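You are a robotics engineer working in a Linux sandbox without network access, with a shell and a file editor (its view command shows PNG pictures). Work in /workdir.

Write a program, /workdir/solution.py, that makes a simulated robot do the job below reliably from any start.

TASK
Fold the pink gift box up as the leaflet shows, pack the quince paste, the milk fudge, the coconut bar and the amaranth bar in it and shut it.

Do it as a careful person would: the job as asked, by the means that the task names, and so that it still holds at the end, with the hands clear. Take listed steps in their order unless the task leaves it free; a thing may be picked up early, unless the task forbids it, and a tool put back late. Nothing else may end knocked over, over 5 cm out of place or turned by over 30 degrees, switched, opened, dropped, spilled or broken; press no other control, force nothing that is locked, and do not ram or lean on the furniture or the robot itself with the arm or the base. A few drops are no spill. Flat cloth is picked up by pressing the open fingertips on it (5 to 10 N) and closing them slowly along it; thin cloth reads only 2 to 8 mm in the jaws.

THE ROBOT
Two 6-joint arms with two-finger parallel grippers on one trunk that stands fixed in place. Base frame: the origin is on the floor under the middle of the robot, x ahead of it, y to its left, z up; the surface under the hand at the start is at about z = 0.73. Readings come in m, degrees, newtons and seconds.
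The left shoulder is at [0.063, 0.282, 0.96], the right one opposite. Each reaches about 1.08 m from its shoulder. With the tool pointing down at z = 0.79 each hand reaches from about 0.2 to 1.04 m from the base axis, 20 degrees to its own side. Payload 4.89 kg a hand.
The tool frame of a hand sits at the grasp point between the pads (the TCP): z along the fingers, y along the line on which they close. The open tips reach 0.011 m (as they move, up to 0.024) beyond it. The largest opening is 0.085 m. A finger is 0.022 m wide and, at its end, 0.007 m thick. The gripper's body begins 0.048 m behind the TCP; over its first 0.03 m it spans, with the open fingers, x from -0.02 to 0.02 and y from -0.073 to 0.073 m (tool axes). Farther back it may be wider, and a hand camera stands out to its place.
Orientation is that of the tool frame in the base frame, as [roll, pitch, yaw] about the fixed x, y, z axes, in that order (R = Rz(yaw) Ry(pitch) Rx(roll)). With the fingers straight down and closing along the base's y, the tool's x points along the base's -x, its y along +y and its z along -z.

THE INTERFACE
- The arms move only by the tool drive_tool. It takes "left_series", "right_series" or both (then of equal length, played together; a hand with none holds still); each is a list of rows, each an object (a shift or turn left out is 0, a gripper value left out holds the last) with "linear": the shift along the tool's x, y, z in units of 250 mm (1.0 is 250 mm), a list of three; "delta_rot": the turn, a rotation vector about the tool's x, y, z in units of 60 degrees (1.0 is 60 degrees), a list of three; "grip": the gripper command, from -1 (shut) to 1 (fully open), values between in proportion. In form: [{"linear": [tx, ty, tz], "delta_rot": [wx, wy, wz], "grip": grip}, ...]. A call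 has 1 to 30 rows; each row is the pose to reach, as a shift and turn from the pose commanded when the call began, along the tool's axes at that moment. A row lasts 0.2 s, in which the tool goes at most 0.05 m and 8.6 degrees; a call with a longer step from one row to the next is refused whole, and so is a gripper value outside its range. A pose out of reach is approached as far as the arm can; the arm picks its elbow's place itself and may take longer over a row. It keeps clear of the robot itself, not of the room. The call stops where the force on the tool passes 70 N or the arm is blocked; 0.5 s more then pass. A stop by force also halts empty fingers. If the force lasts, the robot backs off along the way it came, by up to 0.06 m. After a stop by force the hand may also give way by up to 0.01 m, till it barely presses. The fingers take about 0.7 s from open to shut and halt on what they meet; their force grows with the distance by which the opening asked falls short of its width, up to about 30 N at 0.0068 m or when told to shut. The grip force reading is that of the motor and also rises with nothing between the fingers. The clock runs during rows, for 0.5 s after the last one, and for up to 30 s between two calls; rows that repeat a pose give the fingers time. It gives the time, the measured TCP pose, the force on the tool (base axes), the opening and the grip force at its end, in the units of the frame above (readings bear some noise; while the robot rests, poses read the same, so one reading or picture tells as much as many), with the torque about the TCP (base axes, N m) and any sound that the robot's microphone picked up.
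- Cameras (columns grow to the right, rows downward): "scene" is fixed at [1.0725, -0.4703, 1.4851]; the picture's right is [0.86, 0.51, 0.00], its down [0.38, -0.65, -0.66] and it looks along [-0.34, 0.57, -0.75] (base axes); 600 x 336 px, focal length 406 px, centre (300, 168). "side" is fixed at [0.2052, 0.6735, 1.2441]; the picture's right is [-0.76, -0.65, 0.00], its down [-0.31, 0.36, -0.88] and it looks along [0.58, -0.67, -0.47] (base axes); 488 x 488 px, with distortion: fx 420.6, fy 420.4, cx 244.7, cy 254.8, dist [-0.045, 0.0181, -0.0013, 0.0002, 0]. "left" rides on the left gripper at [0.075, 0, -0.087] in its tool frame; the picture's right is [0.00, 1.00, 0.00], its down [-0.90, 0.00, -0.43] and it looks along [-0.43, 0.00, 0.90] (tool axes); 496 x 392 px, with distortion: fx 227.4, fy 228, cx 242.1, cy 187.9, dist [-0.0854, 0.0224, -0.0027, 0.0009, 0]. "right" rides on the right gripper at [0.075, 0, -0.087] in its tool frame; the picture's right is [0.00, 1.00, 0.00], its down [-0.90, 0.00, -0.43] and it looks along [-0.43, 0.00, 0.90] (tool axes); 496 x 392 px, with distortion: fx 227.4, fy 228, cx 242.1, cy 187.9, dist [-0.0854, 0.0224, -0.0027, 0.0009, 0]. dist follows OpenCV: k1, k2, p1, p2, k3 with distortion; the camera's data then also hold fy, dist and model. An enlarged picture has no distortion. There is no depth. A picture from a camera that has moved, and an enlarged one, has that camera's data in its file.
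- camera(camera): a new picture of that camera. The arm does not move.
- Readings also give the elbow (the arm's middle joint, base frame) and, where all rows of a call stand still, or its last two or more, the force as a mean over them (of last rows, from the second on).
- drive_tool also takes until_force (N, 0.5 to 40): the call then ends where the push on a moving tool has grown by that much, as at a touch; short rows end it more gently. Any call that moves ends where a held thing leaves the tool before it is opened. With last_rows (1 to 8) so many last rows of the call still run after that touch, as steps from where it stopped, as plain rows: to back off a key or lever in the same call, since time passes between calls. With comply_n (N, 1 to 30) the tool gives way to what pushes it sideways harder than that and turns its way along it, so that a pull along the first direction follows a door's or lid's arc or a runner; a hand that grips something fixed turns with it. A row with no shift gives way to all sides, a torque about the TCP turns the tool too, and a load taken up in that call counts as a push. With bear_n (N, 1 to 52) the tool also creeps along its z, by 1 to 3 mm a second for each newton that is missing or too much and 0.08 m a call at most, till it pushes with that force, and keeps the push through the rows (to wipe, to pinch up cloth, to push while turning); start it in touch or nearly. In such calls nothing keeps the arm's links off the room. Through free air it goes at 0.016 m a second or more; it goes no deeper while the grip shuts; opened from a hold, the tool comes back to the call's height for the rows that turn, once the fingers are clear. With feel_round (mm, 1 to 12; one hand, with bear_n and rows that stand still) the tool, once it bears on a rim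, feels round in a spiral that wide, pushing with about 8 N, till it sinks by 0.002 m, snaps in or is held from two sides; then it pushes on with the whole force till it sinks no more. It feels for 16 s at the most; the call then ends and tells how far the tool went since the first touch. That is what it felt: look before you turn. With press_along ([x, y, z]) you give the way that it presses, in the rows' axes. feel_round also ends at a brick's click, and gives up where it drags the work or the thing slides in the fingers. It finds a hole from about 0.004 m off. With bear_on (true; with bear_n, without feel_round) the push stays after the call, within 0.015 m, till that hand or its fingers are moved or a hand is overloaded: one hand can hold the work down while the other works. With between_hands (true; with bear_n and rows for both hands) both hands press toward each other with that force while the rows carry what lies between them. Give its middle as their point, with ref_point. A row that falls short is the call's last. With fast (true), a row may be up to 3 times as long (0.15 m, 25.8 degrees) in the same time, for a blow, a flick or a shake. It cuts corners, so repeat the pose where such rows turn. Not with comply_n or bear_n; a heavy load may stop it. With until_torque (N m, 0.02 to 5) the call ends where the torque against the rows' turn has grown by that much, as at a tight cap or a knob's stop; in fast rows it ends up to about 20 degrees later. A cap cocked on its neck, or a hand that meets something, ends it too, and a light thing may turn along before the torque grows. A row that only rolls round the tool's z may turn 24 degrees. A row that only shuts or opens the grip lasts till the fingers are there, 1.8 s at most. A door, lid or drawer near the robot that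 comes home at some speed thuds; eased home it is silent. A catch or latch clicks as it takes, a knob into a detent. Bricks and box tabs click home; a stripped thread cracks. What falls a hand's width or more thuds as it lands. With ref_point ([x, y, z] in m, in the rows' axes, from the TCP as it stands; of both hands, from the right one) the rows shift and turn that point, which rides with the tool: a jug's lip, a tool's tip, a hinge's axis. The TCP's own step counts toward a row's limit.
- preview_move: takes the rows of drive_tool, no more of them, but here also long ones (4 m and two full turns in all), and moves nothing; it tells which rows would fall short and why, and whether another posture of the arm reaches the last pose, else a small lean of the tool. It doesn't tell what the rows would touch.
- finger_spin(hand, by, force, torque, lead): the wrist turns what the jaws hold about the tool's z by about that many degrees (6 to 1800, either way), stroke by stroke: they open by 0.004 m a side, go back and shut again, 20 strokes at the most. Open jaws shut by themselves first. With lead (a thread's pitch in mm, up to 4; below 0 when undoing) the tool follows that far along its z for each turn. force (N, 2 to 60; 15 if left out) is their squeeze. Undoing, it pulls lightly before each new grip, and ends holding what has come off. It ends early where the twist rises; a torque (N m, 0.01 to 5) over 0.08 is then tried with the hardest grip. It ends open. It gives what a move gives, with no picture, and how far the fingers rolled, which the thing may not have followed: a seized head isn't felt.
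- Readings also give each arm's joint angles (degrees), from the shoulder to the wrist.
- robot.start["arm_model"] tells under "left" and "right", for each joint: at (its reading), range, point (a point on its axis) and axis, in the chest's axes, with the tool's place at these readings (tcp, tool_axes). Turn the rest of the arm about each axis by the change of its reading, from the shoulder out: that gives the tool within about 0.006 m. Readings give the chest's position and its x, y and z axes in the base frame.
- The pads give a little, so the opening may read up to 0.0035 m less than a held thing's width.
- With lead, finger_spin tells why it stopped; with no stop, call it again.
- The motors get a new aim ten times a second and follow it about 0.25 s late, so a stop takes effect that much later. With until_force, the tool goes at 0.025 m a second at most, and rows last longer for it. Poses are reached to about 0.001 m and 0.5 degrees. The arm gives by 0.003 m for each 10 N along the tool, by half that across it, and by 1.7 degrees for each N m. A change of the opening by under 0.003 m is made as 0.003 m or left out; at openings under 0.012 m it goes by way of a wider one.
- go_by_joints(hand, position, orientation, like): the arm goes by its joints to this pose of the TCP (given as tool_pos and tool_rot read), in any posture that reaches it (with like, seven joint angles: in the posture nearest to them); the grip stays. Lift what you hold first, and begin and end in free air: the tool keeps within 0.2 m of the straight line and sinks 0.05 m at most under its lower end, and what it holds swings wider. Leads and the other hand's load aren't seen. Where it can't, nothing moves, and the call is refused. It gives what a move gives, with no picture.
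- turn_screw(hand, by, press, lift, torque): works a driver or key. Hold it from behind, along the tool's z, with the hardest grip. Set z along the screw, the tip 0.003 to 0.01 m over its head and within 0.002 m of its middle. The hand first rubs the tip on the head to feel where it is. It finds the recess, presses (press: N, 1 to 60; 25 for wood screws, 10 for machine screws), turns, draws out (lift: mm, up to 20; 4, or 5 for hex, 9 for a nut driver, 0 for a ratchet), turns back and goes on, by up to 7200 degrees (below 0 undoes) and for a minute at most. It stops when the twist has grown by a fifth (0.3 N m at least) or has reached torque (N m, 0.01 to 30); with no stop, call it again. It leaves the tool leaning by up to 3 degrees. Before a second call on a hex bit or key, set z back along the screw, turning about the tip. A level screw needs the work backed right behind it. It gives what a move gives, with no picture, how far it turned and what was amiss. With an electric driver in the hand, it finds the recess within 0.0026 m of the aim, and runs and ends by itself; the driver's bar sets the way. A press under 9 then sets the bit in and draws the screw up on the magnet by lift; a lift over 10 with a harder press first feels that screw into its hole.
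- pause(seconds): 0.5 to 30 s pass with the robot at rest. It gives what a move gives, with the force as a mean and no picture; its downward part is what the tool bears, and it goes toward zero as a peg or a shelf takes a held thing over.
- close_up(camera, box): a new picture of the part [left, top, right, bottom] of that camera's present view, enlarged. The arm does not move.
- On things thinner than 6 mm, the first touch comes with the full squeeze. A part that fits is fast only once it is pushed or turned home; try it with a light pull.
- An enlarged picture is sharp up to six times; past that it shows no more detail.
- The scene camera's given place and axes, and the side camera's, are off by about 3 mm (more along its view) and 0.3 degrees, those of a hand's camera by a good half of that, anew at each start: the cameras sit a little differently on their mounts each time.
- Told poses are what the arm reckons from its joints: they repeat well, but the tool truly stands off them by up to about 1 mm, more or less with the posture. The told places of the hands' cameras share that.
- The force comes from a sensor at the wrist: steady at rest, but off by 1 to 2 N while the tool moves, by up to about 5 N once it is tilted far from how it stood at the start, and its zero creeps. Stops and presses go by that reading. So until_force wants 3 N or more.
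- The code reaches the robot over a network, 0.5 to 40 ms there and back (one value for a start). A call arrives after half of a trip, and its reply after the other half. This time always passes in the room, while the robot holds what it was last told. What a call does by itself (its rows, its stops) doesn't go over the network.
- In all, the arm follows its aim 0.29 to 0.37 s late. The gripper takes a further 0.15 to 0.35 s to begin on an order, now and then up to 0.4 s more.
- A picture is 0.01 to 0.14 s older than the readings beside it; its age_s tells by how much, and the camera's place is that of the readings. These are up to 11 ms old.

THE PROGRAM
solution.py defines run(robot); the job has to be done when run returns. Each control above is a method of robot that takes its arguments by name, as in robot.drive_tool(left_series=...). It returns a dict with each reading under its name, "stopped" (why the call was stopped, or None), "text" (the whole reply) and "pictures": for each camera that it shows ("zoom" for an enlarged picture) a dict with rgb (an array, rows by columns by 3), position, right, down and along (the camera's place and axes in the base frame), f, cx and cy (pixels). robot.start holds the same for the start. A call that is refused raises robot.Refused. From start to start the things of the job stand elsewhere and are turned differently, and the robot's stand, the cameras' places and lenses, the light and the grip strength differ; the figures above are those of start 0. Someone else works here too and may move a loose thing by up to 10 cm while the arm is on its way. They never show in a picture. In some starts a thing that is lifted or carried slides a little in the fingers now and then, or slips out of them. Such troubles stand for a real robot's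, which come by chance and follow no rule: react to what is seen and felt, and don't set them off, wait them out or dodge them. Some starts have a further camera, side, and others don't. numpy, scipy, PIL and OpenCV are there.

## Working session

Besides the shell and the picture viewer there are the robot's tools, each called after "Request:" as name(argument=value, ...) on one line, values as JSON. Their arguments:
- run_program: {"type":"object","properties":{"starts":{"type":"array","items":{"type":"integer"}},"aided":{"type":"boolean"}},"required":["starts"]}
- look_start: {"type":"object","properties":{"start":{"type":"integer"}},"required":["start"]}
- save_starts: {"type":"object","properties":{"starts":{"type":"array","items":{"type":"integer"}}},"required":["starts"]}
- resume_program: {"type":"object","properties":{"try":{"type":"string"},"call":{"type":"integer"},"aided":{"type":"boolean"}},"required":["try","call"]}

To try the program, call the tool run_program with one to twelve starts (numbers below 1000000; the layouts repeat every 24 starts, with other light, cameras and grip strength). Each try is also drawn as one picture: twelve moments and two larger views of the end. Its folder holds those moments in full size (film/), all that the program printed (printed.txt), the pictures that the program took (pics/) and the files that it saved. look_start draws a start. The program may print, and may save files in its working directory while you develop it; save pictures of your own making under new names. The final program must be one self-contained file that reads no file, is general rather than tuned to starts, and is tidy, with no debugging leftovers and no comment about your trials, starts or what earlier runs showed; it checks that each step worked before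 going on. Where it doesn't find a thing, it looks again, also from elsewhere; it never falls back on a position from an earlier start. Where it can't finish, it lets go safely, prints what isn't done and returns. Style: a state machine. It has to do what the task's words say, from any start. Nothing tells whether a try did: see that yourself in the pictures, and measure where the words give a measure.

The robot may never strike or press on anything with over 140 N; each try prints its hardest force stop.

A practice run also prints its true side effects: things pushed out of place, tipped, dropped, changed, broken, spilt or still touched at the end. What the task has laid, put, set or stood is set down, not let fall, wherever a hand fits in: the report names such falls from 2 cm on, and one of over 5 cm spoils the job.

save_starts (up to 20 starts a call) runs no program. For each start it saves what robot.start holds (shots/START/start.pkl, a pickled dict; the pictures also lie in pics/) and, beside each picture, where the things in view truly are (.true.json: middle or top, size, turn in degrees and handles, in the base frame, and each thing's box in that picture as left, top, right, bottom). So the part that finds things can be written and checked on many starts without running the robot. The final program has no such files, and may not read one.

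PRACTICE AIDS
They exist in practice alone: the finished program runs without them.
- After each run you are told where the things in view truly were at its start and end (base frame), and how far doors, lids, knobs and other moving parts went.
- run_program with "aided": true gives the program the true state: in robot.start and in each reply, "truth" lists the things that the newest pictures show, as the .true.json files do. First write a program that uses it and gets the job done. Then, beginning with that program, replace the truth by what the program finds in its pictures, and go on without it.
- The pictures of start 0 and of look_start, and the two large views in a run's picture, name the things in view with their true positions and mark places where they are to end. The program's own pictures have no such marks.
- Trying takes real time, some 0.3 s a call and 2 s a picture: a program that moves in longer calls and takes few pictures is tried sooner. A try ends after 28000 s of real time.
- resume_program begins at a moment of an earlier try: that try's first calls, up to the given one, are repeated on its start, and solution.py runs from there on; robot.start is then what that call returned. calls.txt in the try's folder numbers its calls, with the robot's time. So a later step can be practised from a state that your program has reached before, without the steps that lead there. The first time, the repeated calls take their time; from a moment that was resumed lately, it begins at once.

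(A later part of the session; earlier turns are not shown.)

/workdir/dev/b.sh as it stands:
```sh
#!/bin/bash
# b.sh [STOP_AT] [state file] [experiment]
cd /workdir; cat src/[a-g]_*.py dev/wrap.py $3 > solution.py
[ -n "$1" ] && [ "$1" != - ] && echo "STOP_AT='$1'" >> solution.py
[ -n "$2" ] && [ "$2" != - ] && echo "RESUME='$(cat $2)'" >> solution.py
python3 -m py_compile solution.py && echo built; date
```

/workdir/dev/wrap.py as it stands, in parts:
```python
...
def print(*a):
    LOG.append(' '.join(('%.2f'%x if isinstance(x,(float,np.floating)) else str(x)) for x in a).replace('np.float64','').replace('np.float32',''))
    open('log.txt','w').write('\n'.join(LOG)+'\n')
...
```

```bash
cd /workdir && cat dev/wrap.py; cat dev/x88.py; dev/b.sh SLIDE
```

```text
# ---------------------------------------------------------------- development only
import json, pickle, base64, zlib, traceback, time as _time
np.set_printoptions(suppress=True,linewidth=250,precision=2)
LOG=[]; REC=[]
def print(*a):
    LOG.append(' '.join(('%.2f'%x if isinstance(x,(float,np.floating)) else str(x)) for x in a).replace('np.float64','').replace('np.float32',''))
    open('log.txt','w').write('\n'.join(LOG)+'\n')
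def tangles(tr):
    o=[]
    for t in tr:
        if t['name']=='pink gift box': o.insert(0,f"box {t['centre'][0]*1000:.0f},{t['centre'][1]*1000:.0f},{t['yaw']:.0f}"+(f" t{t['tilt']}" if t['tilt'] else ''))
        elif 'now' in t and t['name'].startswith('pink') and abs(t['now'])>0.9: o.append(''.join(w[0] for w in t['name'][14:].split())+'=%.0f'%t['now'])
    return ' '.join(sorted(o))
class Spy:
    def __init__(s,r,start): s.Refused=r.Refused; s.r=r; s.start=start; s.n=0; s.T={}; s.t=0; s.truth=[]; s.pic=0
    def __getattr__(s,name):
        def call(**k):
            s.n+=1; r=getattr(s.r,name)(**k); s.t=r.get('time',s.t)
            if r.get('pictures'):
                s.truth=r.get('truth',[]); s.pic=s.n
                for t in s.truth: s.T[t['name']]=t
            extra=[l for l in r['text'].split('\n') if l.strip() and not l.startswith(('left_','right_','chest','time','stopped','stops so')) and 'joints allow' not in l] if name=='drive_tool' else []
            if r.get('stopped') or extra:
                fr=[f.name for f in traceback.extract_stack() if f.name not in('move','fly','grip','call','run','work','<module>','wrapper') and f.filename==traceback.extract_stack()[-1].filename]
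                print(f'   ! {s.n}','/'.join(fr[-2:]),(r.get('stopped') or '').replace('; the commanded pose is now the measured one','').replace('stopped in ',''),*extra,*([f"{h[0]}:z{r[h+'_tool_pos'][2]:.3f} w{r[h+'_gripper_width']*1000:.1f} F{r[h+'_grip_force']}" for h in HANDS if h+'_series' in k] if r.get('stopped') else []))
            return r
        return call
def pose_of(b): return None if b is None else ([float(v) for v in b.origin],float(b.yaw),int(b.side))
def dump(job):
    d={}
    for k,v in job.__dict__.items():
        if k in('arms','eyes','grid') or callable(v): continue
        if k=='load': v=None
        if isinstance(v,BoxFrame): v=('BF',pose_of(v))
        elif isinstance(v,Table): v=('TB',{a:b for a,b in v.__dict__.items() if a!='grid'})
        elif k=='sweets': v=('SW',{n:(w.origin,w.yaw,w.score,w.tint) for n,w in v.items()})
        elif isinstance(v,State): v=('ST',v.name)
        elif k=='packed': v=('SW',{n:(w.origin,w.yaw,w.score,w.tint) for n,w in v.items()})
        elif k=='holds': v=('HO',{h:(f.__name__,pose_of(b)) for h,(f,b) in v.items()})
        elif k=='visits': v=('VI',{a.name:b for a,b in v.items()})
        d[k]=v
    d['_mounts']=job.eyes.mounts; d['_aim']=job.arms.aim; d['_gains']=job.eyes.gains
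    return d
def restore(job,d):
    for h in HANDS: job.eyes.mounts[h][:]=d['_mounts'][h]
    job.arms.aim=d['_aim']; job.eyes.gains.update(d.get('_gains',{}))
    for k,v in d.items():
        if k[0]=='_': continue
        if isinstance(v,tuple) and v and isinstance(v[0],str):
            if v[0]=='BF': v=BoxFrame(*v[1])
            elif v[0]=='TB': t=Table.__new__(Table); t.__dict__.update(v[1]); t.grid=job.grid; v=t
            elif v[0]=='SW': v={n:Sweet(*w) for n,w in v[1].items()}
            elif v[0]=='HO': v={h:(globals()[f],BoxFrame(*b)) for h,(f,b) in v[1].items()}
            elif v[0]=='VI': v=Counter({State[a]:b for a,b in v[1].items()})
        setattr(job,k,v)
def run(robot):
    start=dict(robot.start); R=globals().get('RESUME'); state=State.SURVEY
    if R: R=pickle.loads(zlib.decompress(base64.b64decode(R))); start['arm_model']=R['_model']
    spy=Spy(robot,start); spy.n=R['_n'] if R else 0
    job=Job(spy)
    if R: restore(job,R); state=State[R['_state']]
    glance=job.eyes.glance
    def logged_look(points,*hands):
        views=[]
        for h in hands:
            views+=glance(points,h)
            REC.append(dict(n=spy.n,hand=h,by=['/'.join(f.name for f in traceback.extract_stack()[-6:-1]),''],truth=spy.truth,box=pose_of(job.box),angles=dict(job.angles),mount=job.eyes.mounts[h].tolist(),
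              sweets={n:pose_of(w) for n,w in job.sweets.items()},packed={n:pose_of(w) for n,w in job.packed.items()},arms={g:[np.array(v).tolist() for v in job.arms.pose(g)]+[job.arms.width(g)] for g in HANDS},position=views[-1].position.tolist()))
        json.dump(REC,open('looks.json','w'),default=float)
        return views
    job.eyes.glance=logged_look
    pick=job.pick_up
    def logged_pick(name,grip):
        g=None
        try: g=pick(name,grip); return g
        finally:
            t=spy.T.get(name); print(f'   pick {spy.n}',name[:3],grip.hand[0],int(grip.span),grip.tilt,f'w={job.arms.width(grip.hand):.1f} F={job.arms.squeeze(grip.hand)}',t and (t['centre'],t['yaw']),g and t and g.from_base(t['centre'])[:2].round())
    job.pick_up=logged_pick
    hold=job.hold
    def logged_hold(box,take,release):
        new=box.holder not in job.holds
        hold(box,take,release)
        if new and 'pinch' in take.__name__: print(f'   {take.__name__} w={job.arms.width(box.holder):.1f} F={job.arms.squeeze(box.holder)}')
    job.hold=logged_hold
    STOP=globals().get('STOP_AT')
    for st in State:
        if st.name.lower() not in vars(Job): continue
        def wrapper(st=st,f=getattr(job,st.name.lower())):
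            if st.name==STOP: raise KeyboardInterrupt
            d=dump(job); d.update(_n=spy.n,_state=st.name,_model=start['arm_model']); open(f'state_{spy.n}.b64','wb').write(base64.b64encode(zlib.compress(pickle.dumps(d))))
            n0,A0,P0=spy.n,dict(job.angles),set(job.packed); r=None
            try: r=f(); return r
            finally:
                t=spy.T.get('pink gift box'); e=t and job.box.from_base(t['centre'])
                ch={k:v for k,v in job.angles.items() if A0.get(k)!=v}
                def ta(k):
                    t=[t for t in spy.truth if t['name'][14:].replace('lid wing','wing').replace('tuck flap','flap')==k]; return '%.0f'%t[0]['now'] if t else '?'
                o=[f'#{n0} {st.name} {spy.t:.0f}s {job.box.origin[0]*1000:.0f},{job.box.origin[1]*1000:.0f},{job.box.yaw:.1f}',(f"e({e[0]:.0f},{e[1]:.0f},{wrapped(t['yaw']-job.box.yaw):.0f})" if t else '')]
                o+=[''.join(w[0] for w in k.split())+f'={v:.0f}/{ta(k)}' for k,v in ch.items()]
                if st is State.SURVEY and job.site and n0<3: o+=['site',(job.site.origin[:2]*1000).round(),job.site.side,' '.join(f"{n[:3]}{w.score:.2f}"+(f"e{np.linalg.norm(w.origin[:2]-spy.T[n]['centre'][:2])*1000:.0f}" if n in spy.T else '') for n,w in job.sweets.items())]
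                for n in set(job.packed)-P0: w=job.packed[n]; o+=[n[:3],job.box.from_base(w.origin)[:2].round(),round(wrapped(w.yaw-job.box.yaw,180)),n in spy.T and (job.box.from_base(spy.T[n]['centre']).round(),spy.T[n]['tilt'])]
                print(*o)
        setattr(job,st.name.lower(),wrapper)
    try: experiment(job,spy) if 'experiment' in globals() else job.work(state)
    except KeyboardInterrupt: print('stopped on purpose')
    except Exception: print(traceback.format_exc()[-600:])
    print(f'[{spy.t:.0f}s #{spy.n}] end')
def experiment(job,spy):
    spy.r.close_up(camera='scene',box=[335,60,520,265])
built
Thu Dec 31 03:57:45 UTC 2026
```

Request:
run_program(starts=[217], aided=true)

```text
start 217: the program ran to its end; ended at 451 s after 250 calls; force stops 0; side effects: sweets box front is still touched; picture: runs/102_start217/film.png
truly, at the start (base frame, m): pink gift box middle [0.737, 0.099, 0.731], turned -124.0 degrees; quince paste middle [0.712, 0.44, 0.739], turned 75.0 degrees; pink gift box inside top [0.74, 0.097, 0.732], turned -124.0 degrees; milk fudge middle [0.975, -0.126, 0.739], turned -92.0 degrees; coconut bar middle [0.758, -0.179, 0.739], turned -55.0 degrees; amaranth bar middle [0.991, 0.227, 0.739], turned 178.0 degrees; pink gift box right inner wall middle [0.642, -0.04, 0.731], turned to 0.0 degrees (shut 90.0, open 0.0); pink gift box right wall top middle [0.658, -0.017, 0.731], turned to 0.0 degrees (shut 90.0, open 0.0); pink gift box right outer wall middle [0.674, 0.006, 0.731], turned to -0.0 degrees (shut 90.0, open 0.0); pink gift box right front ear middle [0.612, 0.054, 0.731], turned to -0.0 degrees (shut 90.0, open 0.0); pink gift box right back ear middle [0.741, -0.033, 0.731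], turned to 0.0 degrees (shut 90.0, open 0.0); pink gift box right lid wing middle [0.814, -0.071, 0.731], turned to 0.0 degrees (shut 90.0, open 0.0); pink gift box front wall middle [0.671, 0.143, 0.731], turned to 0.0 degrees (shut 90.0, open 0.0); pink gift box left front ear middle [0.732, 0.231, 0.731], turned to -0.0 degrees (shut 90.0, open 0.0); pink gift box back wall middle [0.803, 0.054, 0.731], turned to -0.0 degrees (shut 90.0, open 0.0); pink gift box lid middle [0.867, 0.01, 0.731], turned to -0.0 degrees (shut 90.0, open 0.0)
truly, at the end (base frame, m): pink gift box middle [0.642, 0.063, 0.731], turned -90.0 degrees; quince paste middle [0.712, 0.44, 0.739], turned 75.0 degrees; pink gift box inside top [0.646, 0.063, 0.732], turned -90.0 degrees; milk fudge middle [0.798, -0.154, 0.739], turned -90.0 degrees; coconut bar middle [0.866, -0.154, 0.739], turned -85.0 degrees; amaranth bar middle [0.83, 0.333, 0.739], turned -95.0 degrees; pink gift box front wall middle [0.589, 0.064, 0.757], turned to 89.9 degrees (shut 90.0, open 0.0); pink gift box left front ear middle [0.612, 0.147, 0.755], turned to 89.5 degrees (shut 90.0, open 0.0); pink gift box left wall top middle [0.643, 0.147, 0.783], turned to 94.8 degrees (shut 90.0, open 0.0); pink gift box left inner wall middle [0.643, 0.144, 0.757], turned to 84.3 degrees (shut 90.0, open 0.0); pink gift box left outer wall middle [0.643, 0.149, 0.757], turned to 89.5 degrees (shut 90.0, open 0.0); pink gift box left back ear middle [0.673, 0.147, 0.756], turned to 89.5 degrees (shut 90.0, open 0.0); pink gift box back wall middle [0.696, 0.063, 0.757], turned to 89.3 degrees (shut 90.0, open 0.0); pink gift box right front ear middle [0.612, -0.02, 0.755], turned to 89.5 degrees (shut 90.0, open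 0.0); pink gift box lid middle [0.701, 0.063, 0.835], turned to -4.0 degrees (shut 90.0, open 0.0); pink gift box right inner wall middle [0.642, -0.018, 0.758], turned to 89.6 degrees (shut 90.0, open 0.0)
truly, parts that move: pink gift box right inner wall turns from 90 (shut) to 0 (open) degrees: 0 at the start, 0 to 108.1 on the way, 89.6 at the end; pink gift box right wall top turns from 90 (shut) to 0 (open) degrees: 0 at the start, -0.1 to 102.6 on the way, 89.6 at the end; pink gift box right outer wall turns from 90 (shut) to 0 (open) degrees: -0 at the start, -0 to 90.5 on the way, 89.5 at the end; pink gift box right front ear turns from 90 (shut) to 0 (open) degrees: -0 at the start, -28.8 to 160.9 on the way, 89.5 at the end; pink gift box right back ear turns from 90 (shut) to 0 (open) degrees: 0 at the start, -27.7 to 148.3 on the way, 90 at the end; pink gift box right lid wing turns from 90 (shut) to 0 (open) degrees: 0 at the start, 0 to 0 on the way, 0 at the end; pink gift box front wall turns from 90 (shut) to 0 (open) degrees: 0 at the start, 0 to 150.4 on the way, 89.9 at the end; pink gift box left front ear turns from 90 (shut) to 0 (open) degrees: -0 at the start, -28.8 to 159.4 on the way, 89.5 at the end
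```

```bash
cd /workdir && cp final_v1.py solution.py; cat runs/102_start217/log.txt | cut -c1-220; ls runs/101_start217 runs/101_start217/pics | head -20; cat runs/101_start217/pics/222_zoom.json
```

```text
#2 SURVEY 15s 737,98,-124.1 e(-1,-1,0) site [640.  60.] -1 coc0.85e2 mil0.56e5 qui0.53e3 ama0.39e5
   pick 28 coc r 34 6 w=34.1 F=8.8 ([0.758, -0.179, 0.739], -55.0) [ 2. -2.]
#15 PARK 46s 737,98,-124.1 e(-1,-1,0)
#33 SURVEY 51s 737,97,-124.1 e(-1,-1,0)
   pick 51 mil r 58 18 w=54.3 F=10.5 ([0.975, -0.126, 0.739], -92.0) [ 0. -4.]
#38 PARK 85s 737,97,-124.1 e(-1,-1,0)
#56 SURVEY 90s 737,98,-124.1 e(-1,-1,0)
   pick 74 ama l 34 18 w=32.4 F=9.7 ([0.991, 0.227, 0.739], 178.0) [-2. -3.]
#61 PARK 124s 737,98,-124.1 e(-1,-1,0)
#79 SURVEY 130s 737,97,-124.1 e(-2,-1,0)
#84 DRAG 149s 737,97,-124.1 e(-2,-1,0)
#94 SURVEY 154s 654,69,-95.1 e(-1,-1,0)
#99 DRAG 173s 654,69,-95.1 e(-1,-1,0)
#109 SURVEY 188s 644,63,-91.3 e(-1,-1,0)
#122 DRAG 206s 644,63,-91.3 e(-1,-1,0)
#132 SURVEY 221s 641,61,-90.5 e(-1,-1,-1)
#145 BACK_WALL 260s 641,61,-90.5 e(-0,-3,-1) bw=84/83 l=-16/-16
#163 FRONT_WALL 283s 641,61,-90.5 e(-1,-1,-1) fw=90/87
   pinch_front_wall w=2.0 F=37.7
#172 EARS 323s 641,61,-90.5 e(-2,1,0) bw=76/77 rfe=96/94 rbe=87/86
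   pinch_front_wall w=2.0 F=37.1
#188 EARS 367s 641,61,-90.5 e(-2,-0,0) lfe=93/93 lbe=90/90
#204 SIDE_WALLS 382s 641,61,-90.5 e(-3,-1,0) bw=84/85 l=0/-3
   ! 225 press_side_wall/bear  heard: click, click
#212 SIDE_WALLS 412s 641,61,-90.5 e(-2,-0,0) bw=89/87 l=-6/-4 low=90/? lwt=90/? liw=90/84
   pinch_front_wall w=2.0 F=37.3
   ! 246 press_side_wall/bear  heard: click, click
#229 SIDE_WALLS 451s 641,61,-90.5 e(-2,1,0) l=-4/-4 row=90/? rwt=90/? riw=90/90
stopped on purpose
[451s #250] end
runs/101_start217:
calls.txt
film
film.png
pics
printed.txt
solution.py

runs/101_start217/pics:
000_left.json
000_left.png
000_right.json
000_right.png
000_scene.json
000_scene.png
000_side.json
000_side.png
001_left.json
001_left.png
002_right.json
{"position": [0.5826, 0.3083, 1.0023], "right": [0.0217, 0.8385, -0.5445], "down": [0.9065, 0.2133, 0.3644], "along": [0.4217, -0.5015, -0.7555], "f": 335.8, "cx": 335.0, "cy": 194.2, "age_s": 0.021}
```

```bash
cd /workdir && cat > dev/peek.py <<'E'
import numpy as np
def run(robot):
    s=robot.start
    for h in ('left','right'): print(h,s[h+'_tool_pos'],s[h+'_tool_rot'],s[h+'_gripper_width'],s[h+'_grip_force'],s[h+'_ft_force'])
    T={}
    for c in ('left','right','side','scene'):
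        try: r=robot.camera(camera=c)
        except robot.Refused: continue
        for t in r.get('truth',[]): T[t['name']]=t
    print('; '.join(f"{n[14:]} {t['centre']} {t.get('now',t.get('yaw'))} {t.get('tilt','')}" for n,t in T.items() if n.startswith('pink')))
E
cp dev/peek.py solution.py
```

```text
(no output)
```

Request:
resume_program(try="101_start217", call=195, aided=true)

```text
start 217: the program crashed; ended at 356 s after 4 calls; force stops 0; side effects: sweets box front is still touched; sweets box left side is still touched; sweets box left inner is still touched; picture: runs/103_start217/film.png
truly, at the start (base frame, m): pink gift box middle [0.737, 0.099, 0.731], turned -124.0 degrees; quince paste middle [0.712, 0.44, 0.739], turned 75.0 degrees; pink gift box inside top [0.74, 0.097, 0.732], turned -124.0 degrees; milk fudge middle [0.975, -0.126, 0.739], turned -92.0 degrees; coconut bar middle [0.758, -0.179, 0.739], turned -55.0 degrees; amaranth bar middle [0.991, 0.227, 0.739], turned 178.0 degrees; pink gift box right inner wall middle [0.642, -0.04, 0.731], turned to 0.0 degrees (shut 90.0, open 0.0); pink gift box right wall top middle [0.658, -0.017, 0.731], turned to 0.0 degrees (shut 90.0, open 0.0); pink gift box right outer wall middle [0.674, 0.006, 0.731], turned to -0.0 degrees (shut 90.0, open 0.0); pink gift box right front ear middle [0.612, 0.054, 0.731], turned to -0.0 degrees (shut 90.0, open 0.0); pink gift box right back ear middle [0.741, -0.033, 0.731], turned to 0.0 degrees (shut 90.0, open 0.0); pink gift box right lid wing middle [0.814, -0.071, 0.731], turned to 0.0 degrees (shut 90.0, open 0.0); pink gift box front wall middle [0.671, 0.143, 0.731], turned to 0.0 degrees (shut 90.0, open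 0.0); pink gift box left front ear middle [0.732, 0.231, 0.731], turned to -0.0 degrees (shut 90.0, open 0.0); pink gift box back wall middle [0.803, 0.054, 0.731], turned to -0.0 degrees (shut 90.0, open 0.0); pink gift box lid middle [0.867, 0.01, 0.731], turned to -0.0 degrees (shut 90.0, open 0.0)
truly, at the end (base frame, m): pink gift box middle [0.642, 0.057, 0.731], turned -91.0 degrees; quince paste middle [0.712, 0.44, 0.739], turned 75.0 degrees; pink gift box inside top [0.646, 0.057, 0.732], turned -91.0 degrees; milk fudge middle [0.918, -0.161, 0.739], turned -90.0 degrees; coconut bar middle [0.848, -0.16, 0.739], turned -86.0 degrees; amaranth bar middle [0.83, 0.333, 0.739], turned -95.0 degrees; pink gift box left inner wall middle [0.644, 0.131, 0.761], turned to 95.7 degrees (shut 90.0, open 0.0); pink gift box left outer wall middle [0.644, 0.143, 0.757], turned to 89.7 degrees (shut 90.0, open 0.0); pink gift box left wall top middle [0.644, 0.141, 0.784], turned to 66.6 degrees (shut 90.0, open 0.0); pink gift box left front ear middle [0.614, 0.14, 0.755], turned to 92.8 degrees (shut 90.0, open 0.0); pink gift box left back ear middle [0.677, 0.14, 0.758], turned to 89.5 degrees (shut 90.0, open 0.0); pink gift box front wall middle [0.589, 0.059, 0.757], turned to 89.8 degrees (shut 90.0, open 0.0); pink gift box right front ear middle [0.61, -0.024, 0.755], turned to 94.3 degrees (shut 90.0, open 0.0); pink gift box back wall middle [0.699, 0.056, 0.757], turned to 83.7 degrees (shut 90.0, open 0.0); pink gift box right back ear middle [0.674, -0.029, 0.758], turned to 84.7 degrees (shut 90.0, open 0.0); pink gift box right outer wall middle [0.64, -0.055, 0.731], turned to 0.0 degrees (shut 90.0, open 0.0)
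truly, parts that move: pink gift box right inner wall turns from 90 (shut) to 0 (open) degrees: 0 at the start, 0 to 0.1 on the way, 0.1 at the end; pink gift box right wall top turns from 90 (shut) to 0 (open) degrees: 0 at the start, -0.1 to 0 on the way, -0 at the end; pink gift box right outer wall turns from 90 (shut) to 0 (open) degrees: -0 at the start, -0 to -0 on the way, 0 at the end; pink gift box right front ear turns from 90 (shut) to 0 (open) degrees: -0 at the start, -27.7 to 161.4 on the way, 94.3 at the end; pink gift box right back ear turns from 90 (shut) to 0 (open) degrees: 0 at the start, -26.5 to 147.5 on the way, 84.7 at the end; pink gift box right lid wing turns from 90 (shut) to 0 (open) degrees: 0 at the start, 0 to 0 on the way, 0 at the end; pink gift box front wall turns from 90 (shut) to 0 (open) degrees: 0 at the start, 0 to 149.3 on the way, 89.8 at the end; pink gift box left front ear turns from 90 (shut) to 0 (open) degrees: -0 at the start, -27.7 to 159.5 on the way, 92.8 at the end
left [0.6383, 0.134, 0.7635] [179.5, 0.1, 178.6] 0.0204 0.8 [-0.8, -0.1, 1.8]
right [0.5888, 0.0133, 0.7821] [-179.8, 28.1, -91.2] 0.002 37.6 [1.7, 0.4, -1.2]
Traceback (most recent call last):
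  File "solution.py", line 10, in run
    print('; '.join(f"{n[14:]} {t['centre']} {t.get('now',t.get('yaw'))} {t.get('tilt','')}" for n,t in T.items() if n.startswith('pink')))
          ~~~~~~~~~^^^^^^^^^^^^^^^^^^^^^^^^^^^^^^^^^^^^^^^^^^^^^^^^^^^^^^^^^^^^^^^^^^^^^^^^^^^^^^^^^^^^^^^^^^^^^^^^^^^^^^^^^^^^^^^^^^^^^^^
  File "solution.py", line 10, in <genexpr>
    print('; '.join(f"{n[14:]} {t['centre']} {t.get('now',t.get('yaw'))} {t.get('tilt','')}" for n,t in T.items() if n.startswith('pink')))
                                ~^^^^^^^^^^
KeyError: 'centre'
```

```bash
cd /workdir && cat > dev/peek.py <<'E'
def run(robot):
    s=robot.start
    for h in ('left','right'): print(h,s[h+'_tool_pos'],s[h+'_tool_rot'],s[h+'_gripper_width'],s[h+'_grip_force'],s[h+'_ft_force'])
    print([l for l in s['text'].split('\n') if 'heard' in l or 'stop' in l])
    for c in ('left','right','side'): robot.camera(camera=c)
E
cp dev/peek.py solution.py
```

```text
(no output)
```

Request:
resume_program(try="101_start217", call=196, aided=true)

```text
start 217: the program ran to its end; ended at 357 s after 3 calls; force stops 0; side effects: sweets box front is still touched; sweets box left side is still touched; sweets box left inner is still touched; picture: runs/104_start217/film.png
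truly, at the start (base frame, m): pink gift box middle [0.737, 0.099, 0.731], turned -124.0 degrees; quince paste middle [0.712, 0.44, 0.739], turned 75.0 degrees; pink gift box inside top [0.74, 0.097, 0.732], turned -124.0 degrees; milk fudge middle [0.975, -0.126, 0.739], turned -92.0 degrees; coconut bar middle [0.758, -0.179, 0.739], turned -55.0 degrees; amaranth bar middle [0.991, 0.227, 0.739], turned 178.0 degrees; pink gift box right inner wall middle [0.642, -0.04, 0.731], turned to 0.0 degrees (shut 90.0, open 0.0); pink gift box right wall top middle [0.658, -0.017, 0.731], turned to 0.0 degrees (shut 90.0, open 0.0); pink gift box right outer wall middle [0.674, 0.006, 0.731], turned to -0.0 degrees (shut 90.0, open 0.0); pink gift box right front ear middle [0.612, 0.054, 0.731], turned to -0.0 degrees (shut 90.0, open 0.0); pink gift box right back ear middle [0.741, -0.033, 0.731], turned to 0.0 degrees (shut 90.0, open 0.0); pink gift box right lid wing middle [0.814, -0.071, 0.731], turned to 0.0 degrees (shut 90.0, open 0.0); pink gift box front wall middle [0.671, 0.143, 0.731], turned to 0.0 degrees (shut 90.0, open 0.0); pink gift box left front ear middle [0.732, 0.231, 0.731], turned to -0.0 degrees (shut 90.0, open 0.0); pink gift box back wall middle [0.803, 0.054, 0.731], turned to -0.0 degrees (shut 90.0, open 0.0); pink gift box lid middle [0.867, 0.01, 0.731], turned to -0.0 degrees (shut 90.0, open 0.0)
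truly, at the end (base frame, m): pink gift box middle [0.643, 0.057, 0.731], turned -91.0 degrees; quince paste middle [0.712, 0.44, 0.739], turned 75.0 degrees; pink gift box inside top [0.647, 0.057, 0.732], turned -91.0 degrees; milk fudge middle [0.918, -0.161, 0.739], turned -90.0 degrees; coconut bar middle [0.848, -0.16, 0.739], turned -86.0 degrees; amaranth bar middle [0.83, 0.333, 0.739], turned -95.0 degrees; pink gift box left inner wall middle [0.644, 0.131, 0.761], turned to 95.7 degrees (shut 90.0, open 0.0); pink gift box left outer wall middle [0.645, 0.143, 0.757], turned to 89.4 degrees (shut 90.0, open 0.0); pink gift box left wall top middle [0.645, 0.141, 0.784], turned to 66.6 degrees (shut 90.0, open 0.0); pink gift box left front ear middle [0.614, 0.14, 0.756], turned to 92.4 degrees (shut 90.0, open 0.0); pink gift box left back ear middle [0.678, 0.14, 0.758], turned to 89.4 degrees (shut 90.0, open 0.0); pink gift box front wall middle [0.589, 0.058, 0.757], turned to 89.7 degrees (shut 90.0, open 0.0); pink gift box right front ear middle [0.61, -0.024, 0.756], turned to 94.3 degrees (shut 90.0, open 0.0); pink gift box back wall middle [0.699, 0.055, 0.757], turned to 83.7 degrees (shut 90.0, open 0.0); pink gift box right back ear middle [0.674, -0.03, 0.758], turned to 84.7 degrees (shut 90.0, open 0.0); pink gift box right outer wall middle [0.64, -0.055, 0.731], turned to 0.0 degrees (shut 90.0, open 0.0)
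truly, parts that move: pink gift box right inner wall turns from 90 (shut) to 0 (open) degrees: 0 at the start, 0 to 0 on the way, 0 at the end; pink gift box right wall top turns from 90 (shut) to 0 (open) degrees: 0 at the start, 0 to 0 on the way, 0 at the end; pink gift box right outer wall turns from 90 (shut) to 0 (open) degrees: -0 at the start, -0 to -0 on the way, 0 at the end; pink gift box right front ear turns from 90 (shut) to 0 (open) degrees: -0 at the start, -0 to 94.3 on the way, 94.3 at the end; pink gift box right back ear turns from 90 (shut) to 0 (open) degrees: 0 at the start, 0 to 84.7 on the way, 84.7 at the end; pink gift box right lid wing turns from 90 (shut) to 0 (open) degrees: 0 at the start, 0 to 0 on the way, 0 at the end; pink gift box front wall turns from 90 (shut) to 0 (open) degrees: 0 at the start, 0 to 89.8 on the way, 89.7 at the end; pink gift box left front ear turns from 90 (shut) to 0 (open) degrees: -0 at the start, -0 to 92.8 on the way, 92.4 at the end
left [0.639, 0.1337, 0.764] [180.0, -0.2, 179.1] 0.0204 1.3 [-0.3, 1.9, -0.4]
right [0.589, 0.0129, 0.7824] [-179.8, 28.1, -91.3] 0.002 37.6 [1.1, -0.8, -0.2]
[]
```

Request:
resume_program(try="101_start217", call=198, aided=true)

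```text
start 217: the program ran to its end; ended at 361 s after 3 calls; force stops 0; side effects: sweets box front is still touched; sweets box left inner is still touched; picture: runs/105_start217/film.png
truly, at the start (base frame, m): pink gift box middle [0.737, 0.099, 0.731], turned -124.0 degrees; quince paste middle [0.712, 0.44, 0.739], turned 75.0 degrees; pink gift box inside top [0.74, 0.097, 0.732], turned -124.0 degrees; milk fudge middle [0.975, -0.126, 0.739], turned -92.0 degrees; coconut bar middle [0.758, -0.179, 0.739], turned -55.0 degrees; amaranth bar middle [0.991, 0.227, 0.739], turned 178.0 degrees; pink gift box right inner wall middle [0.642, -0.04, 0.731], turned to 0.0 degrees (shut 90.0, open 0.0); pink gift box right wall top middle [0.658, -0.017, 0.731], turned to 0.0 degrees (shut 90.0, open 0.0); pink gift box right outer wall middle [0.674, 0.006, 0.731], turned to -0.0 degrees (shut 90.0, open 0.0); pink gift box right front ear middle [0.612, 0.054, 0.731], turned to -0.0 degrees (shut 90.0, open 0.0); pink gift box right back ear middle [0.741, -0.033, 0.731], turned to 0.0 degrees (shut 90.0, open 0.0); pink gift box right lid wing middle [0.814, -0.071, 0.731], turned to 0.0 degrees (shut 90.0, open 0.0); pink gift box front wall middle [0.671, 0.143, 0.731], turned to 0.0 degrees (shut 90.0, open 0.0); pink gift box left front ear middle [0.732, 0.231, 0.731], turned to -0.0 degrees (shut 90.0, open 0.0); pink gift box back wall middle [0.803, 0.054, 0.731], turned to -0.0 degrees (shut 90.0, open 0.0); pink gift box lid middle [0.867, 0.01, 0.731], turned to -0.0 degrees (shut 90.0, open 0.0)
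truly, at the end (base frame, m): pink gift box middle [0.643, 0.058, 0.731], turned -91.0 degrees; quince paste middle [0.712, 0.44, 0.739], turned 75.0 degrees; pink gift box inside top [0.647, 0.058, 0.732], turned -91.0 degrees; milk fudge middle [0.918, -0.161, 0.739], turned -90.0 degrees; coconut bar middle [0.848, -0.16, 0.739], turned -86.0 degrees; amaranth bar middle [0.83, 0.333, 0.739], turned -95.0 degrees; pink gift box left inner wall middle [0.644, 0.139, 0.759], turned to 108.1 degrees (shut 90.0, open 0.0); pink gift box left outer wall middle [0.644, 0.144, 0.758], turned to 89.8 degrees (shut 90.0, open 0.0); pink gift box left wall top middle [0.644, 0.141, 0.784], turned to 72.2 degrees (shut 90.0, open 0.0); pink gift box left front ear middle [0.614, 0.142, 0.756], turned to 89.5 degrees (shut 90.0, open 0.0); pink gift box left back ear middle [0.677, 0.141, 0.759], turned to 89.5 degrees (shut 90.0, open 0.0); pink gift box front wall middle [0.589, 0.059, 0.757], turned to 90.3 degrees (shut 90.0, open 0.0); pink gift box right front ear middle [0.611, -0.023, 0.755], turned to 94.3 degrees (shut 90.0, open 0.0); pink gift box right back ear middle [0.674, -0.028, 0.758], turned to 84.7 degrees (shut 90.0, open 0.0); pink gift box right outer wall middle [0.64, -0.054, 0.731], turned to 0.0 degrees (shut 90.0, open 0.0); pink gift box left lid wing middle [0.713, 0.153, 0.837], turned to 0.0 degrees (shut 90.0, open 0.0)
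truly, parts that move: pink gift box right inner wall turns from 90 (shut) to 0 (open) degrees: 0 at the start, 0 to 0 on the way, 0 at the end; pink gift box right wall top turns from 90 (shut) to 0 (open) degrees: 0 at the start, 0 to 0 on the way, 0 at the end; pink gift box right outer wall turns from 90 (shut) to 0 (open) degrees: -0 at the start, -0 to -0 on the way, 0 at the end; pink gift box right front ear turns from 90 (shut) to 0 (open) degrees: -0 at the start, -0 to 94.3 on the way, 94.3 at the end; pink gift box right back ear turns from 90 (shut) to 0 (open) degrees: 0 at the start, 0 to 84.7 on the way, 84.7 at the end; pink gift box right lid wing turns from 90 (shut) to 0 (open) degrees: 0 at the start, 0 to 0 on the way, 0 at the end; pink gift box front wall turns from 90 (shut) to 0 (open) degrees: 0 at the start, 0 to 90.5 on the way, 90.3 at the end; pink gift box left front ear turns from 90 (shut) to 0 (open) degrees: -0 at the start, -0 to 92.8 on the way, 89.5 at the end
left [0.639, 0.1427, 0.7645] [-179.8, -0.1, 178.7] 0.0085 0.6 [-0.6, -1.5, 0.4]
right [0.589, 0.0138, 0.7819] [-179.8, 28.2, -91.2] 0.002 37.7 [2.5, 2.3, -1.3]
[]
```

Request:
resume_program(try="101_start217", call=199, aided=true)

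```text
start 217: the program ran to its end; ended at 362 s after 3 calls; force stops 0; side effects: sweets box front is still touched; sweets box left inner is still touched; picture: runs/106_start217/film.png
truly, at the start (base frame, m): pink gift box middle [0.737, 0.099, 0.731], turned -124.0 degrees; quince paste middle [0.712, 0.44, 0.739], turned 75.0 degrees; pink gift box inside top [0.74, 0.097, 0.732], turned -124.0 degrees; milk fudge middle [0.975, -0.126, 0.739], turned -92.0 degrees; coconut bar middle [0.758, -0.179, 0.739], turned -55.0 degrees; amaranth bar middle [0.991, 0.227, 0.739], turned 178.0 degrees; pink gift box right inner wall middle [0.642, -0.04, 0.731], turned to 0.0 degrees (shut 90.0, open 0.0); pink gift box right wall top middle [0.658, -0.017, 0.731], turned to 0.0 degrees (shut 90.0, open 0.0); pink gift box right outer wall middle [0.674, 0.006, 0.731], turned to -0.0 degrees (shut 90.0, open 0.0); pink gift box right front ear middle [0.612, 0.054, 0.731], turned to -0.0 degrees (shut 90.0, open 0.0); pink gift box right back ear middle [0.741, -0.033, 0.731], turned to 0.0 degrees (shut 90.0, open 0.0); pink gift box right lid wing middle [0.814, -0.071, 0.731], turned to 0.0 degrees (shut 90.0, open 0.0); pink gift box front wall middle [0.671, 0.143, 0.731], turned to 0.0 degrees (shut 90.0, open 0.0); pink gift box left front ear middle [0.732, 0.231, 0.731], turned to -0.0 degrees (shut 90.0, open 0.0); pink gift box back wall middle [0.803, 0.054, 0.731], turned to -0.0 degrees (shut 90.0, open 0.0); pink gift box lid middle [0.867, 0.01, 0.731], turned to -0.0 degrees (shut 90.0, open 0.0)
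truly, at the end (base frame, m): pink gift box middle [0.642, 0.058, 0.731], turned -91.0 degrees; quince paste middle [0.712, 0.44, 0.739], turned 75.0 degrees; pink gift box inside top [0.646, 0.058, 0.732], turned -91.0 degrees; milk fudge middle [0.918, -0.161, 0.739], turned -90.0 degrees; coconut bar middle [0.848, -0.16, 0.739], turned -86.0 degrees; amaranth bar middle [0.83, 0.333, 0.739], turned -95.0 degrees; pink gift box left outer wall middle [0.644, 0.144, 0.757], turned to 89.8 degrees (shut 90.0, open 0.0); pink gift box left inner wall middle [0.644, 0.139, 0.759], turned to 106.8 degrees (shut 90.0, open 0.0); pink gift box left wall top middle [0.644, 0.141, 0.784], turned to 73.5 degrees (shut 90.0, open 0.0); pink gift box left front ear middle [0.614, 0.142, 0.755], turned to 89.5 degrees (shut 90.0, open 0.0); pink gift box left back ear middle [0.677, 0.141, 0.758], turned to 89.5 degrees (shut 90.0, open 0.0); pink gift box front wall middle [0.589, 0.059, 0.757], turned to 89.8 degrees (shut 90.0, open 0.0); pink gift box right front ear middle [0.61, -0.023, 0.755], turned to 94.3 degrees (shut 90.0, open 0.0); pink gift box right back ear middle [0.674, -0.028, 0.758], turned to 84.7 degrees (shut 90.0, open 0.0); pink gift box right outer wall middle [0.64, -0.054, 0.731], turned to 0.1 degrees (shut 90.0, open 0.0); pink gift box back wall middle [0.699, 0.057, 0.757], turned to 83.6 degrees (shut 90.0, open 0.0)
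truly, parts that move: pink gift box right inner wall turns from 90 (shut) to 0 (open) degrees: 0 at the start, 0 to 0 on the way, 0 at the end; pink gift box right wall top turns from 90 (shut) to 0 (open) degrees: 0 at the start, 0 to 0 on the way, 0 at the end; pink gift box right outer wall turns from 90 (shut) to 0 (open) degrees: -0 at the start, -0 to 0.1 on the way, 0.1 at the end; pink gift box right front ear turns from 90 (shut) to 0 (open) degrees: -0 at the start, -0 to 94.3 on the way, 94.3 at the end; pink gift box right back ear turns from 90 (shut) to 0 (open) degrees: 0 at the start, 0 to 84.7 on the way, 84.7 at the end; pink gift box right lid wing turns from 90 (shut) to 0 (open) degrees: 0 at the start, 0 to 0 on the way, 0 at the end; pink gift box front wall turns from 90 (shut) to 0 (open) degrees: 0 at the start, 0 to 90.5 on the way, 89.8 at the end; pink gift box left front ear turns from 90 (shut) to 0 (open) degrees: -0 at the start, -0 to 92.8 on the way, 89.5 at the end
left [0.6385, 0.1427, 0.7592] [-179.8, -0.1, 178.7] 0.0085 0.6 [0.2, -2.0, 1.0]
right [0.5888, 0.0137, 0.7821] [-179.8, 28.1, -91.1] 0.002 37.6 [1.3, 2.5, -0.6]
[]
```

Request:
resume_program(try="101_start217", call=200, aided=true)

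```text
start 217: the program ran to its end; ended at 363 s after 3 calls; force stops 0; side effects: sweets box front is still touched; sweets box left inner is still touched; picture: runs/107_start217/film.png
truly, at the start (base frame, m): pink gift box middle [0.737, 0.099, 0.731], turned -124.0 degrees; quince paste middle [0.712, 0.44, 0.739], turned 75.0 degrees; pink gift box inside top [0.74, 0.097, 0.732], turned -124.0 degrees; milk fudge middle [0.975, -0.126, 0.739], turned -92.0 degrees; coconut bar middle [0.758, -0.179, 0.739], turned -55.0 degrees; amaranth bar middle [0.991, 0.227, 0.739], turned 178.0 degrees; pink gift box right inner wall middle [0.642, -0.04, 0.731], turned to 0.0 degrees (shut 90.0, open 0.0); pink gift box right wall top middle [0.658, -0.017, 0.731], turned to 0.0 degrees (shut 90.0, open 0.0); pink gift box right outer wall middle [0.674, 0.006, 0.731], turned to -0.0 degrees (shut 90.0, open 0.0); pink gift box right front ear middle [0.612, 0.054, 0.731], turned to -0.0 degrees (shut 90.0, open 0.0); pink gift box right back ear middle [0.741, -0.033, 0.731], turned to 0.0 degrees (shut 90.0, open 0.0); pink gift box right lid wing middle [0.814, -0.071, 0.731], turned to 0.0 degrees (shut 90.0, open 0.0); pink gift box front wall middle [0.671, 0.143, 0.731], turned to 0.0 degrees (shut 90.0, open 0.0); pink gift box left front ear middle [0.732, 0.231, 0.731], turned to -0.0 degrees (shut 90.0, open 0.0); pink gift box back wall middle [0.803, 0.054, 0.731], turned to -0.0 degrees (shut 90.0, open 0.0); pink gift box lid middle [0.867, 0.01, 0.731], turned to -0.0 degrees (shut 90.0, open 0.0)
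truly, at the end (base frame, m): pink gift box middle [0.643, 0.058, 0.731], turned -91.0 degrees; quince paste middle [0.712, 0.44, 0.739], turned 75.0 degrees; pink gift box inside top [0.647, 0.057, 0.732], turned -91.0 degrees; milk fudge middle [0.918, -0.161, 0.739], turned -90.0 degrees; coconut bar middle [0.848, -0.16, 0.739], turned -86.0 degrees; amaranth bar middle [0.83, 0.333, 0.739], turned -95.0 degrees; pink gift box left inner wall middle [0.644, 0.136, 0.759], turned to 100.5 degrees (shut 90.0, open 0.0); pink gift box left outer wall middle [0.644, 0.144, 0.757], turned to 89.3 degrees (shut 90.0, open 0.0); pink gift box left wall top middle [0.644, 0.142, 0.784], turned to 71.9 degrees (shut 90.0, open 0.0); pink gift box left front ear middle [0.614, 0.142, 0.755], turned to 89.5 degrees (shut 90.0, open 0.0); pink gift box left back ear middle [0.677, 0.141, 0.758], turned to 89.4 degrees (shut 90.0, open 0.0); pink gift box front wall middle [0.589, 0.059, 0.757], turned to 89.8 degrees (shut 90.0, open 0.0); pink gift box right front ear middle [0.611, -0.023, 0.755], turned to 94.3 degrees (shut 90.0, open 0.0); pink gift box right back ear middle [0.674, -0.029, 0.758], turned to 84.7 degrees (shut 90.0, open 0.0); pink gift box right outer wall middle [0.64, -0.054, 0.731], turned to 0.1 degrees (shut 90.0, open 0.0); pink gift box back wall middle [0.699, 0.056, 0.757], turned to 83.6 degrees (shut 90.0, open 0.0)
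truly, parts that move: pink gift box right inner wall turns from 90 (shut) to 0 (open) degrees: 0 at the start, 0 to 0 on the way, 0 at the end; pink gift box right wall top turns from 90 (shut) to 0 (open) degrees: 0 at the start, 0 to 0 on the way, 0 at the end; pink gift box right outer wall turns from 90 (shut) to 0 (open) degrees: -0 at the start, -0 to 0.1 on the way, 0.1 at the end; pink gift box right front ear turns from 90 (shut) to 0 (open) degrees: -0 at the start, -0 to 94.3 on the way, 94.3 at the end; pink gift box right back ear turns from 90 (shut) to 0 (open) degrees: 0 at the start, 0 to 84.7 on the way, 84.7 at the end; pink gift box right lid wing turns from 90 (shut) to 0 (open) degrees: 0 at the start, 0 to 0 on the way, 0 at the end; pink gift box front wall turns from 90 (shut) to 0 (open) degrees: 0 at the start, 0 to 90.5 on the way, 89.8 at the end; pink gift box left front ear turns from 90 (shut) to 0 (open) degrees: -0 at the start, -0 to 92.8 on the way, 89.5 at the end
left [0.6391, 0.14, 0.7591] [-179.8, -0.1, 178.7] 0.0164 0.1 [-0.3, -0.1, -0.4]
right [0.589, 0.0134, 0.7821] [-179.8, 28.1, -91.2] 0.002 37.6 [1.5, 1.7, -1.1]
[]
```

```bash
cd /workdir && cp final_v1.py solution.py; for d in runs/0[789]*_start*; do [ -f $d/log.txt ] || continue; n=$(grep -c '^#.* SIDE_WALLS' $d/log.txt); [ $n -gt 0 ] && echo "$(basename $d) $n $(grep '^#.* SIDE_WALLS' $d/log.txt | sed -E 's/^#[0-9]+ SIDE_WALLS [0-9]+s [^ ]+ e\([^)]*\) ?//' | sed -E 's/ [lr](ow|wt)=[^ ]*//g' | tr '\n' '|')"; done | cut -c1-170 | tail -70
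```

```text
070_start15 3 bw=87/87 l=0/0|row=90/? riw=90/90|low=90/? liw=90/?|
070_start20 3 bw=90/86 l=-8/-1|row=90/? riw=90/90|low=90/? liw=90/?|
070_start22 3 bw=87/86 l=0/0|row=90/? riw=90/90|low=90/? liw=90/?|
070_start23 3 bw=90/86 l=-8/-1|row=90/? riw=90/90|low=90/? liw=90/?|
070_start30 3 bw=90/87 l=0/2|row=90/? riw=90/90|low=90/? liw=90/?|
070_start31 3 bw=87/87 l=0/1|row=90/? riw=90/90|low=90/? liw=90/?|
070_start32 3 bw=87/86 l=0/-0|row=90/? riw=90/89|low=90/? liw=90/?|
070_start33 3 bw=87/86 l=0/-0|row=90/? riw=90/90|low=90/? liw=90/?|
070_start34 3 bw=90/87 l=0/2|row=90/? riw=90/90|low=90/? liw=90/?|
072_start35 3 bw=87/86 l=0/-2|low=90/? liw=90/89|row=90/? riw=90/?|
072_start36 3 bw=87/86 l=0/2|row=90/? riw=90/90|low=90/? liw=90/?|
072_start37 3 bw=87/87 l=0/-1|row=90/? riw=90/90|low=90/? liw=90/?|
072_start38 3 bw=90/87 l=0/2|low=90/? liw=90/?|row=90/? riw=90/?|
072_start39 3 bw=87/86 l=0/2|row=90/? riw=90/90|low=90/? liw=90/?|
072_start40 3 bw=87/86 l=0/1|low=90/? liw=90/90|row=90/? riw=90/?|
072_start41 3 bw=87/87 l=0/1|row=90/? riw=90/90|low=90/? liw=90/?|
072_start42 3 bw=87/86 l=0/2|row=90/? riw=90/?|low=90/? liw=90/?|
072_start43 3 bw=90/87 l=0/2|row=90/? riw=90/90|low=90/? liw=90/?|
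072_start44 6 bw=90/84 l=-8/0|row=89/? riw=89/104|row=52/? riw=55/?|row=30/? riw=0/?|||
072_start45 3 bw=90/87 l=0/2|row=90/? riw=90/89|low=90/? liw=90/?|
072_start47 3 bw=90/86 l=-8/-3|row=90/? riw=90/89|low=90/? liw=90/?|
080_start44 2 row=90/? riw=90/91|low=90/? liw=90/89|
081_start46 3 bw=87/86 l=0/0|row=90/? riw=90/89|low=90/? liw=90/?|
081_start48 3 bw=87/87 l=0/0|low=90/? liw=90/90|row=90/? riw=90/?|
081_start49 3 bw=90/86 l=-8/-1|low=90/? liw=90/88|row=90/? riw=90/?|
081_start50 3 bw=90/86 l=-8/-2|low=90/? liw=90/89|row=90/? riw=90/?|
081_start51 3 bw=87/87 l=0/1|row=90/? riw=90/88|low=90/? liw=90/?|
081_start52 3 bw=87/86 l=0/-0|low=90/? liw=90/90|row=90/? riw=90/?|
081_start53 3 bw=87/85 l=0/2|row=90/? riw=90/90|low=90/? liw=90/?|
081_start54 3 bw=87/86 l=0/1|row=90/? riw=90/90|low=90/? liw=90/?|
081_start55 3 bw=90/87 l=0/2|row=90/? riw=90/89|low=90/? liw=90/?|
081_start56 3 bw=87/86 l=0/2|row=90/? riw=90/88|low=90/? liw=90/?|
081_start57 3 bw=87/86 l=0/2|row=90/? riw=90/90|low=90/? liw=90/?|
090_start1011 3 bw=87/86 l=0/-1|row=90/? riw=90/90|low=90/? liw=90/?|
090_start58 3 bw=90/88 l=0/1|row=90/? riw=90/90|low=90/? liw=90/?|
090_start59 3 bw=87/86 l=0/1|low=90/? liw=90/90|row=90/? riw=90/?|
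090_start60 3 bw=90/87 l=0/2|row=90/? riw=90/89|low=90/? liw=90/?|
090_start61 3 bw=87/86 l=0/1|low=90/? liw=90/89|row=90/? riw=90/?|
090_start62 3 bw=87/86 l=0/1|low=90/? liw=90/89|row=90/? riw=90/?|
090_start63 3 bw=84/86 l=0/-4|row=90/? riw=90/90|low=90/? liw=90/88|
090_start65 3 bw=87/86 l=0/2|row=90/? riw=90/?|low=90/? liw=90/?|
090_start66 3 bw=87/85 l=0/0|row=90/? riw=90/90|low=90/? liw=90/?|
090_start67 3 bw=90/87 l=0/2|row=90/? riw=90/89|low=90/? liw=90/?|
090_start68 3 bw=87/87 l=0/2|row=90/? riw=90/90|low=90/? liw=90/?|
091_start64 3 bw=87/86 l=0/0|low=90/? liw=90/90|row=90/? riw=90/?|
091_start69 3 bw=87/86 l=0/-1|row=90/? riw=90/89|low=90/? liw=90/?|
091_start70 3 bw=90/87 l=0/2|row=90/? riw=90/89|low=90/? liw=90/?|
091_start71 3 bw=84/86 l=0/-1|row=90/? riw=90/89|low=90/? liw=90/?|
091_start72 3 bw=87/86 l=0/0|low=90/? liw=90/88|row=90/? riw=90/?|
091_start76 3 bw=87/86 l=0/1|low=90/? liw=90/89|row=90/? riw=90/?|
091_start77 3 bw=90/87 l=0/2|row=90/? riw=90/89|low=90/? liw=90/?|
091_start80 3 bw=84/85 l=0/-3|row=90/? riw=90/91|low=90/? liw=90/?|
091_start84 5 bw=87/86 l=0/2|||row=90/? riw=90/90|low=90/? liw=90/?|
091_start86 3 bw=87/86 l=0/1|low=90/? liw=90/90|row=90/? riw=90/?|
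091_start89 3 bw=87/86 l=0/0|row=90/? riw=90/88|low=90/? liw=90/?|
091_start92 3 bw=90/88 l=0/2|row=90/? riw=90/89|low=90/? liw=90/?|
095_start84 2 row=90/? riw=90/88|low=90/? liw=90/?|
096_start102 3 bw=87/86 l=0/-1|row=90/? riw=90/90|low=90/? liw=90/?|
096_start103 3 bw=87/86 l=0/-1|row=90/? riw=90/90|low=90/? liw=90/?|
096_start105 3 bw=87/86 l=0/0|row=90/? riw=90/90|low=90/? liw=90/?|
096_start106 3 bw=87/86 l=0/-1|row=90/? riw=90/90|low=90/? liw=90/?|
096_start108 3 bw=90/88 l=0/2|row=90/? riw=90/90|low=90/? liw=90/?|
096_start109 3 bw=90/86 l=-8/-2|row=90/? riw=90/88|low=90/? liw=90/?|
096_start111 3 bw=87/88 l=0/-2|row=90/? riw=90/87|low=90/? liw=90/90|
096_start114 3 bw=87/87 l=0/0|row=90/? riw=90/90|low=90/? liw=90/?|
096_start97 3 bw=87/86 l=0/2|low=90/? liw=90/89|row=90/? riw=90/?|
096_start98 3 bw=90/88 l=0/2|low=90/? liw=90/?|row=90/? riw=90/?|
096_start99 3 bw=87/86 l=0/-1|row=90/? riw=90/89|low=90/? liw=90/?|
097_start107 3 bw=87/86 l=0/1|bw=89/87 liw=90/?|l=2/0 riw=90/?|
098_start107 3 bw=87/86 l=0/0|bw=89/87 l=-2/-0 liw=90/89|l=2/-0 riw=90/?|
```

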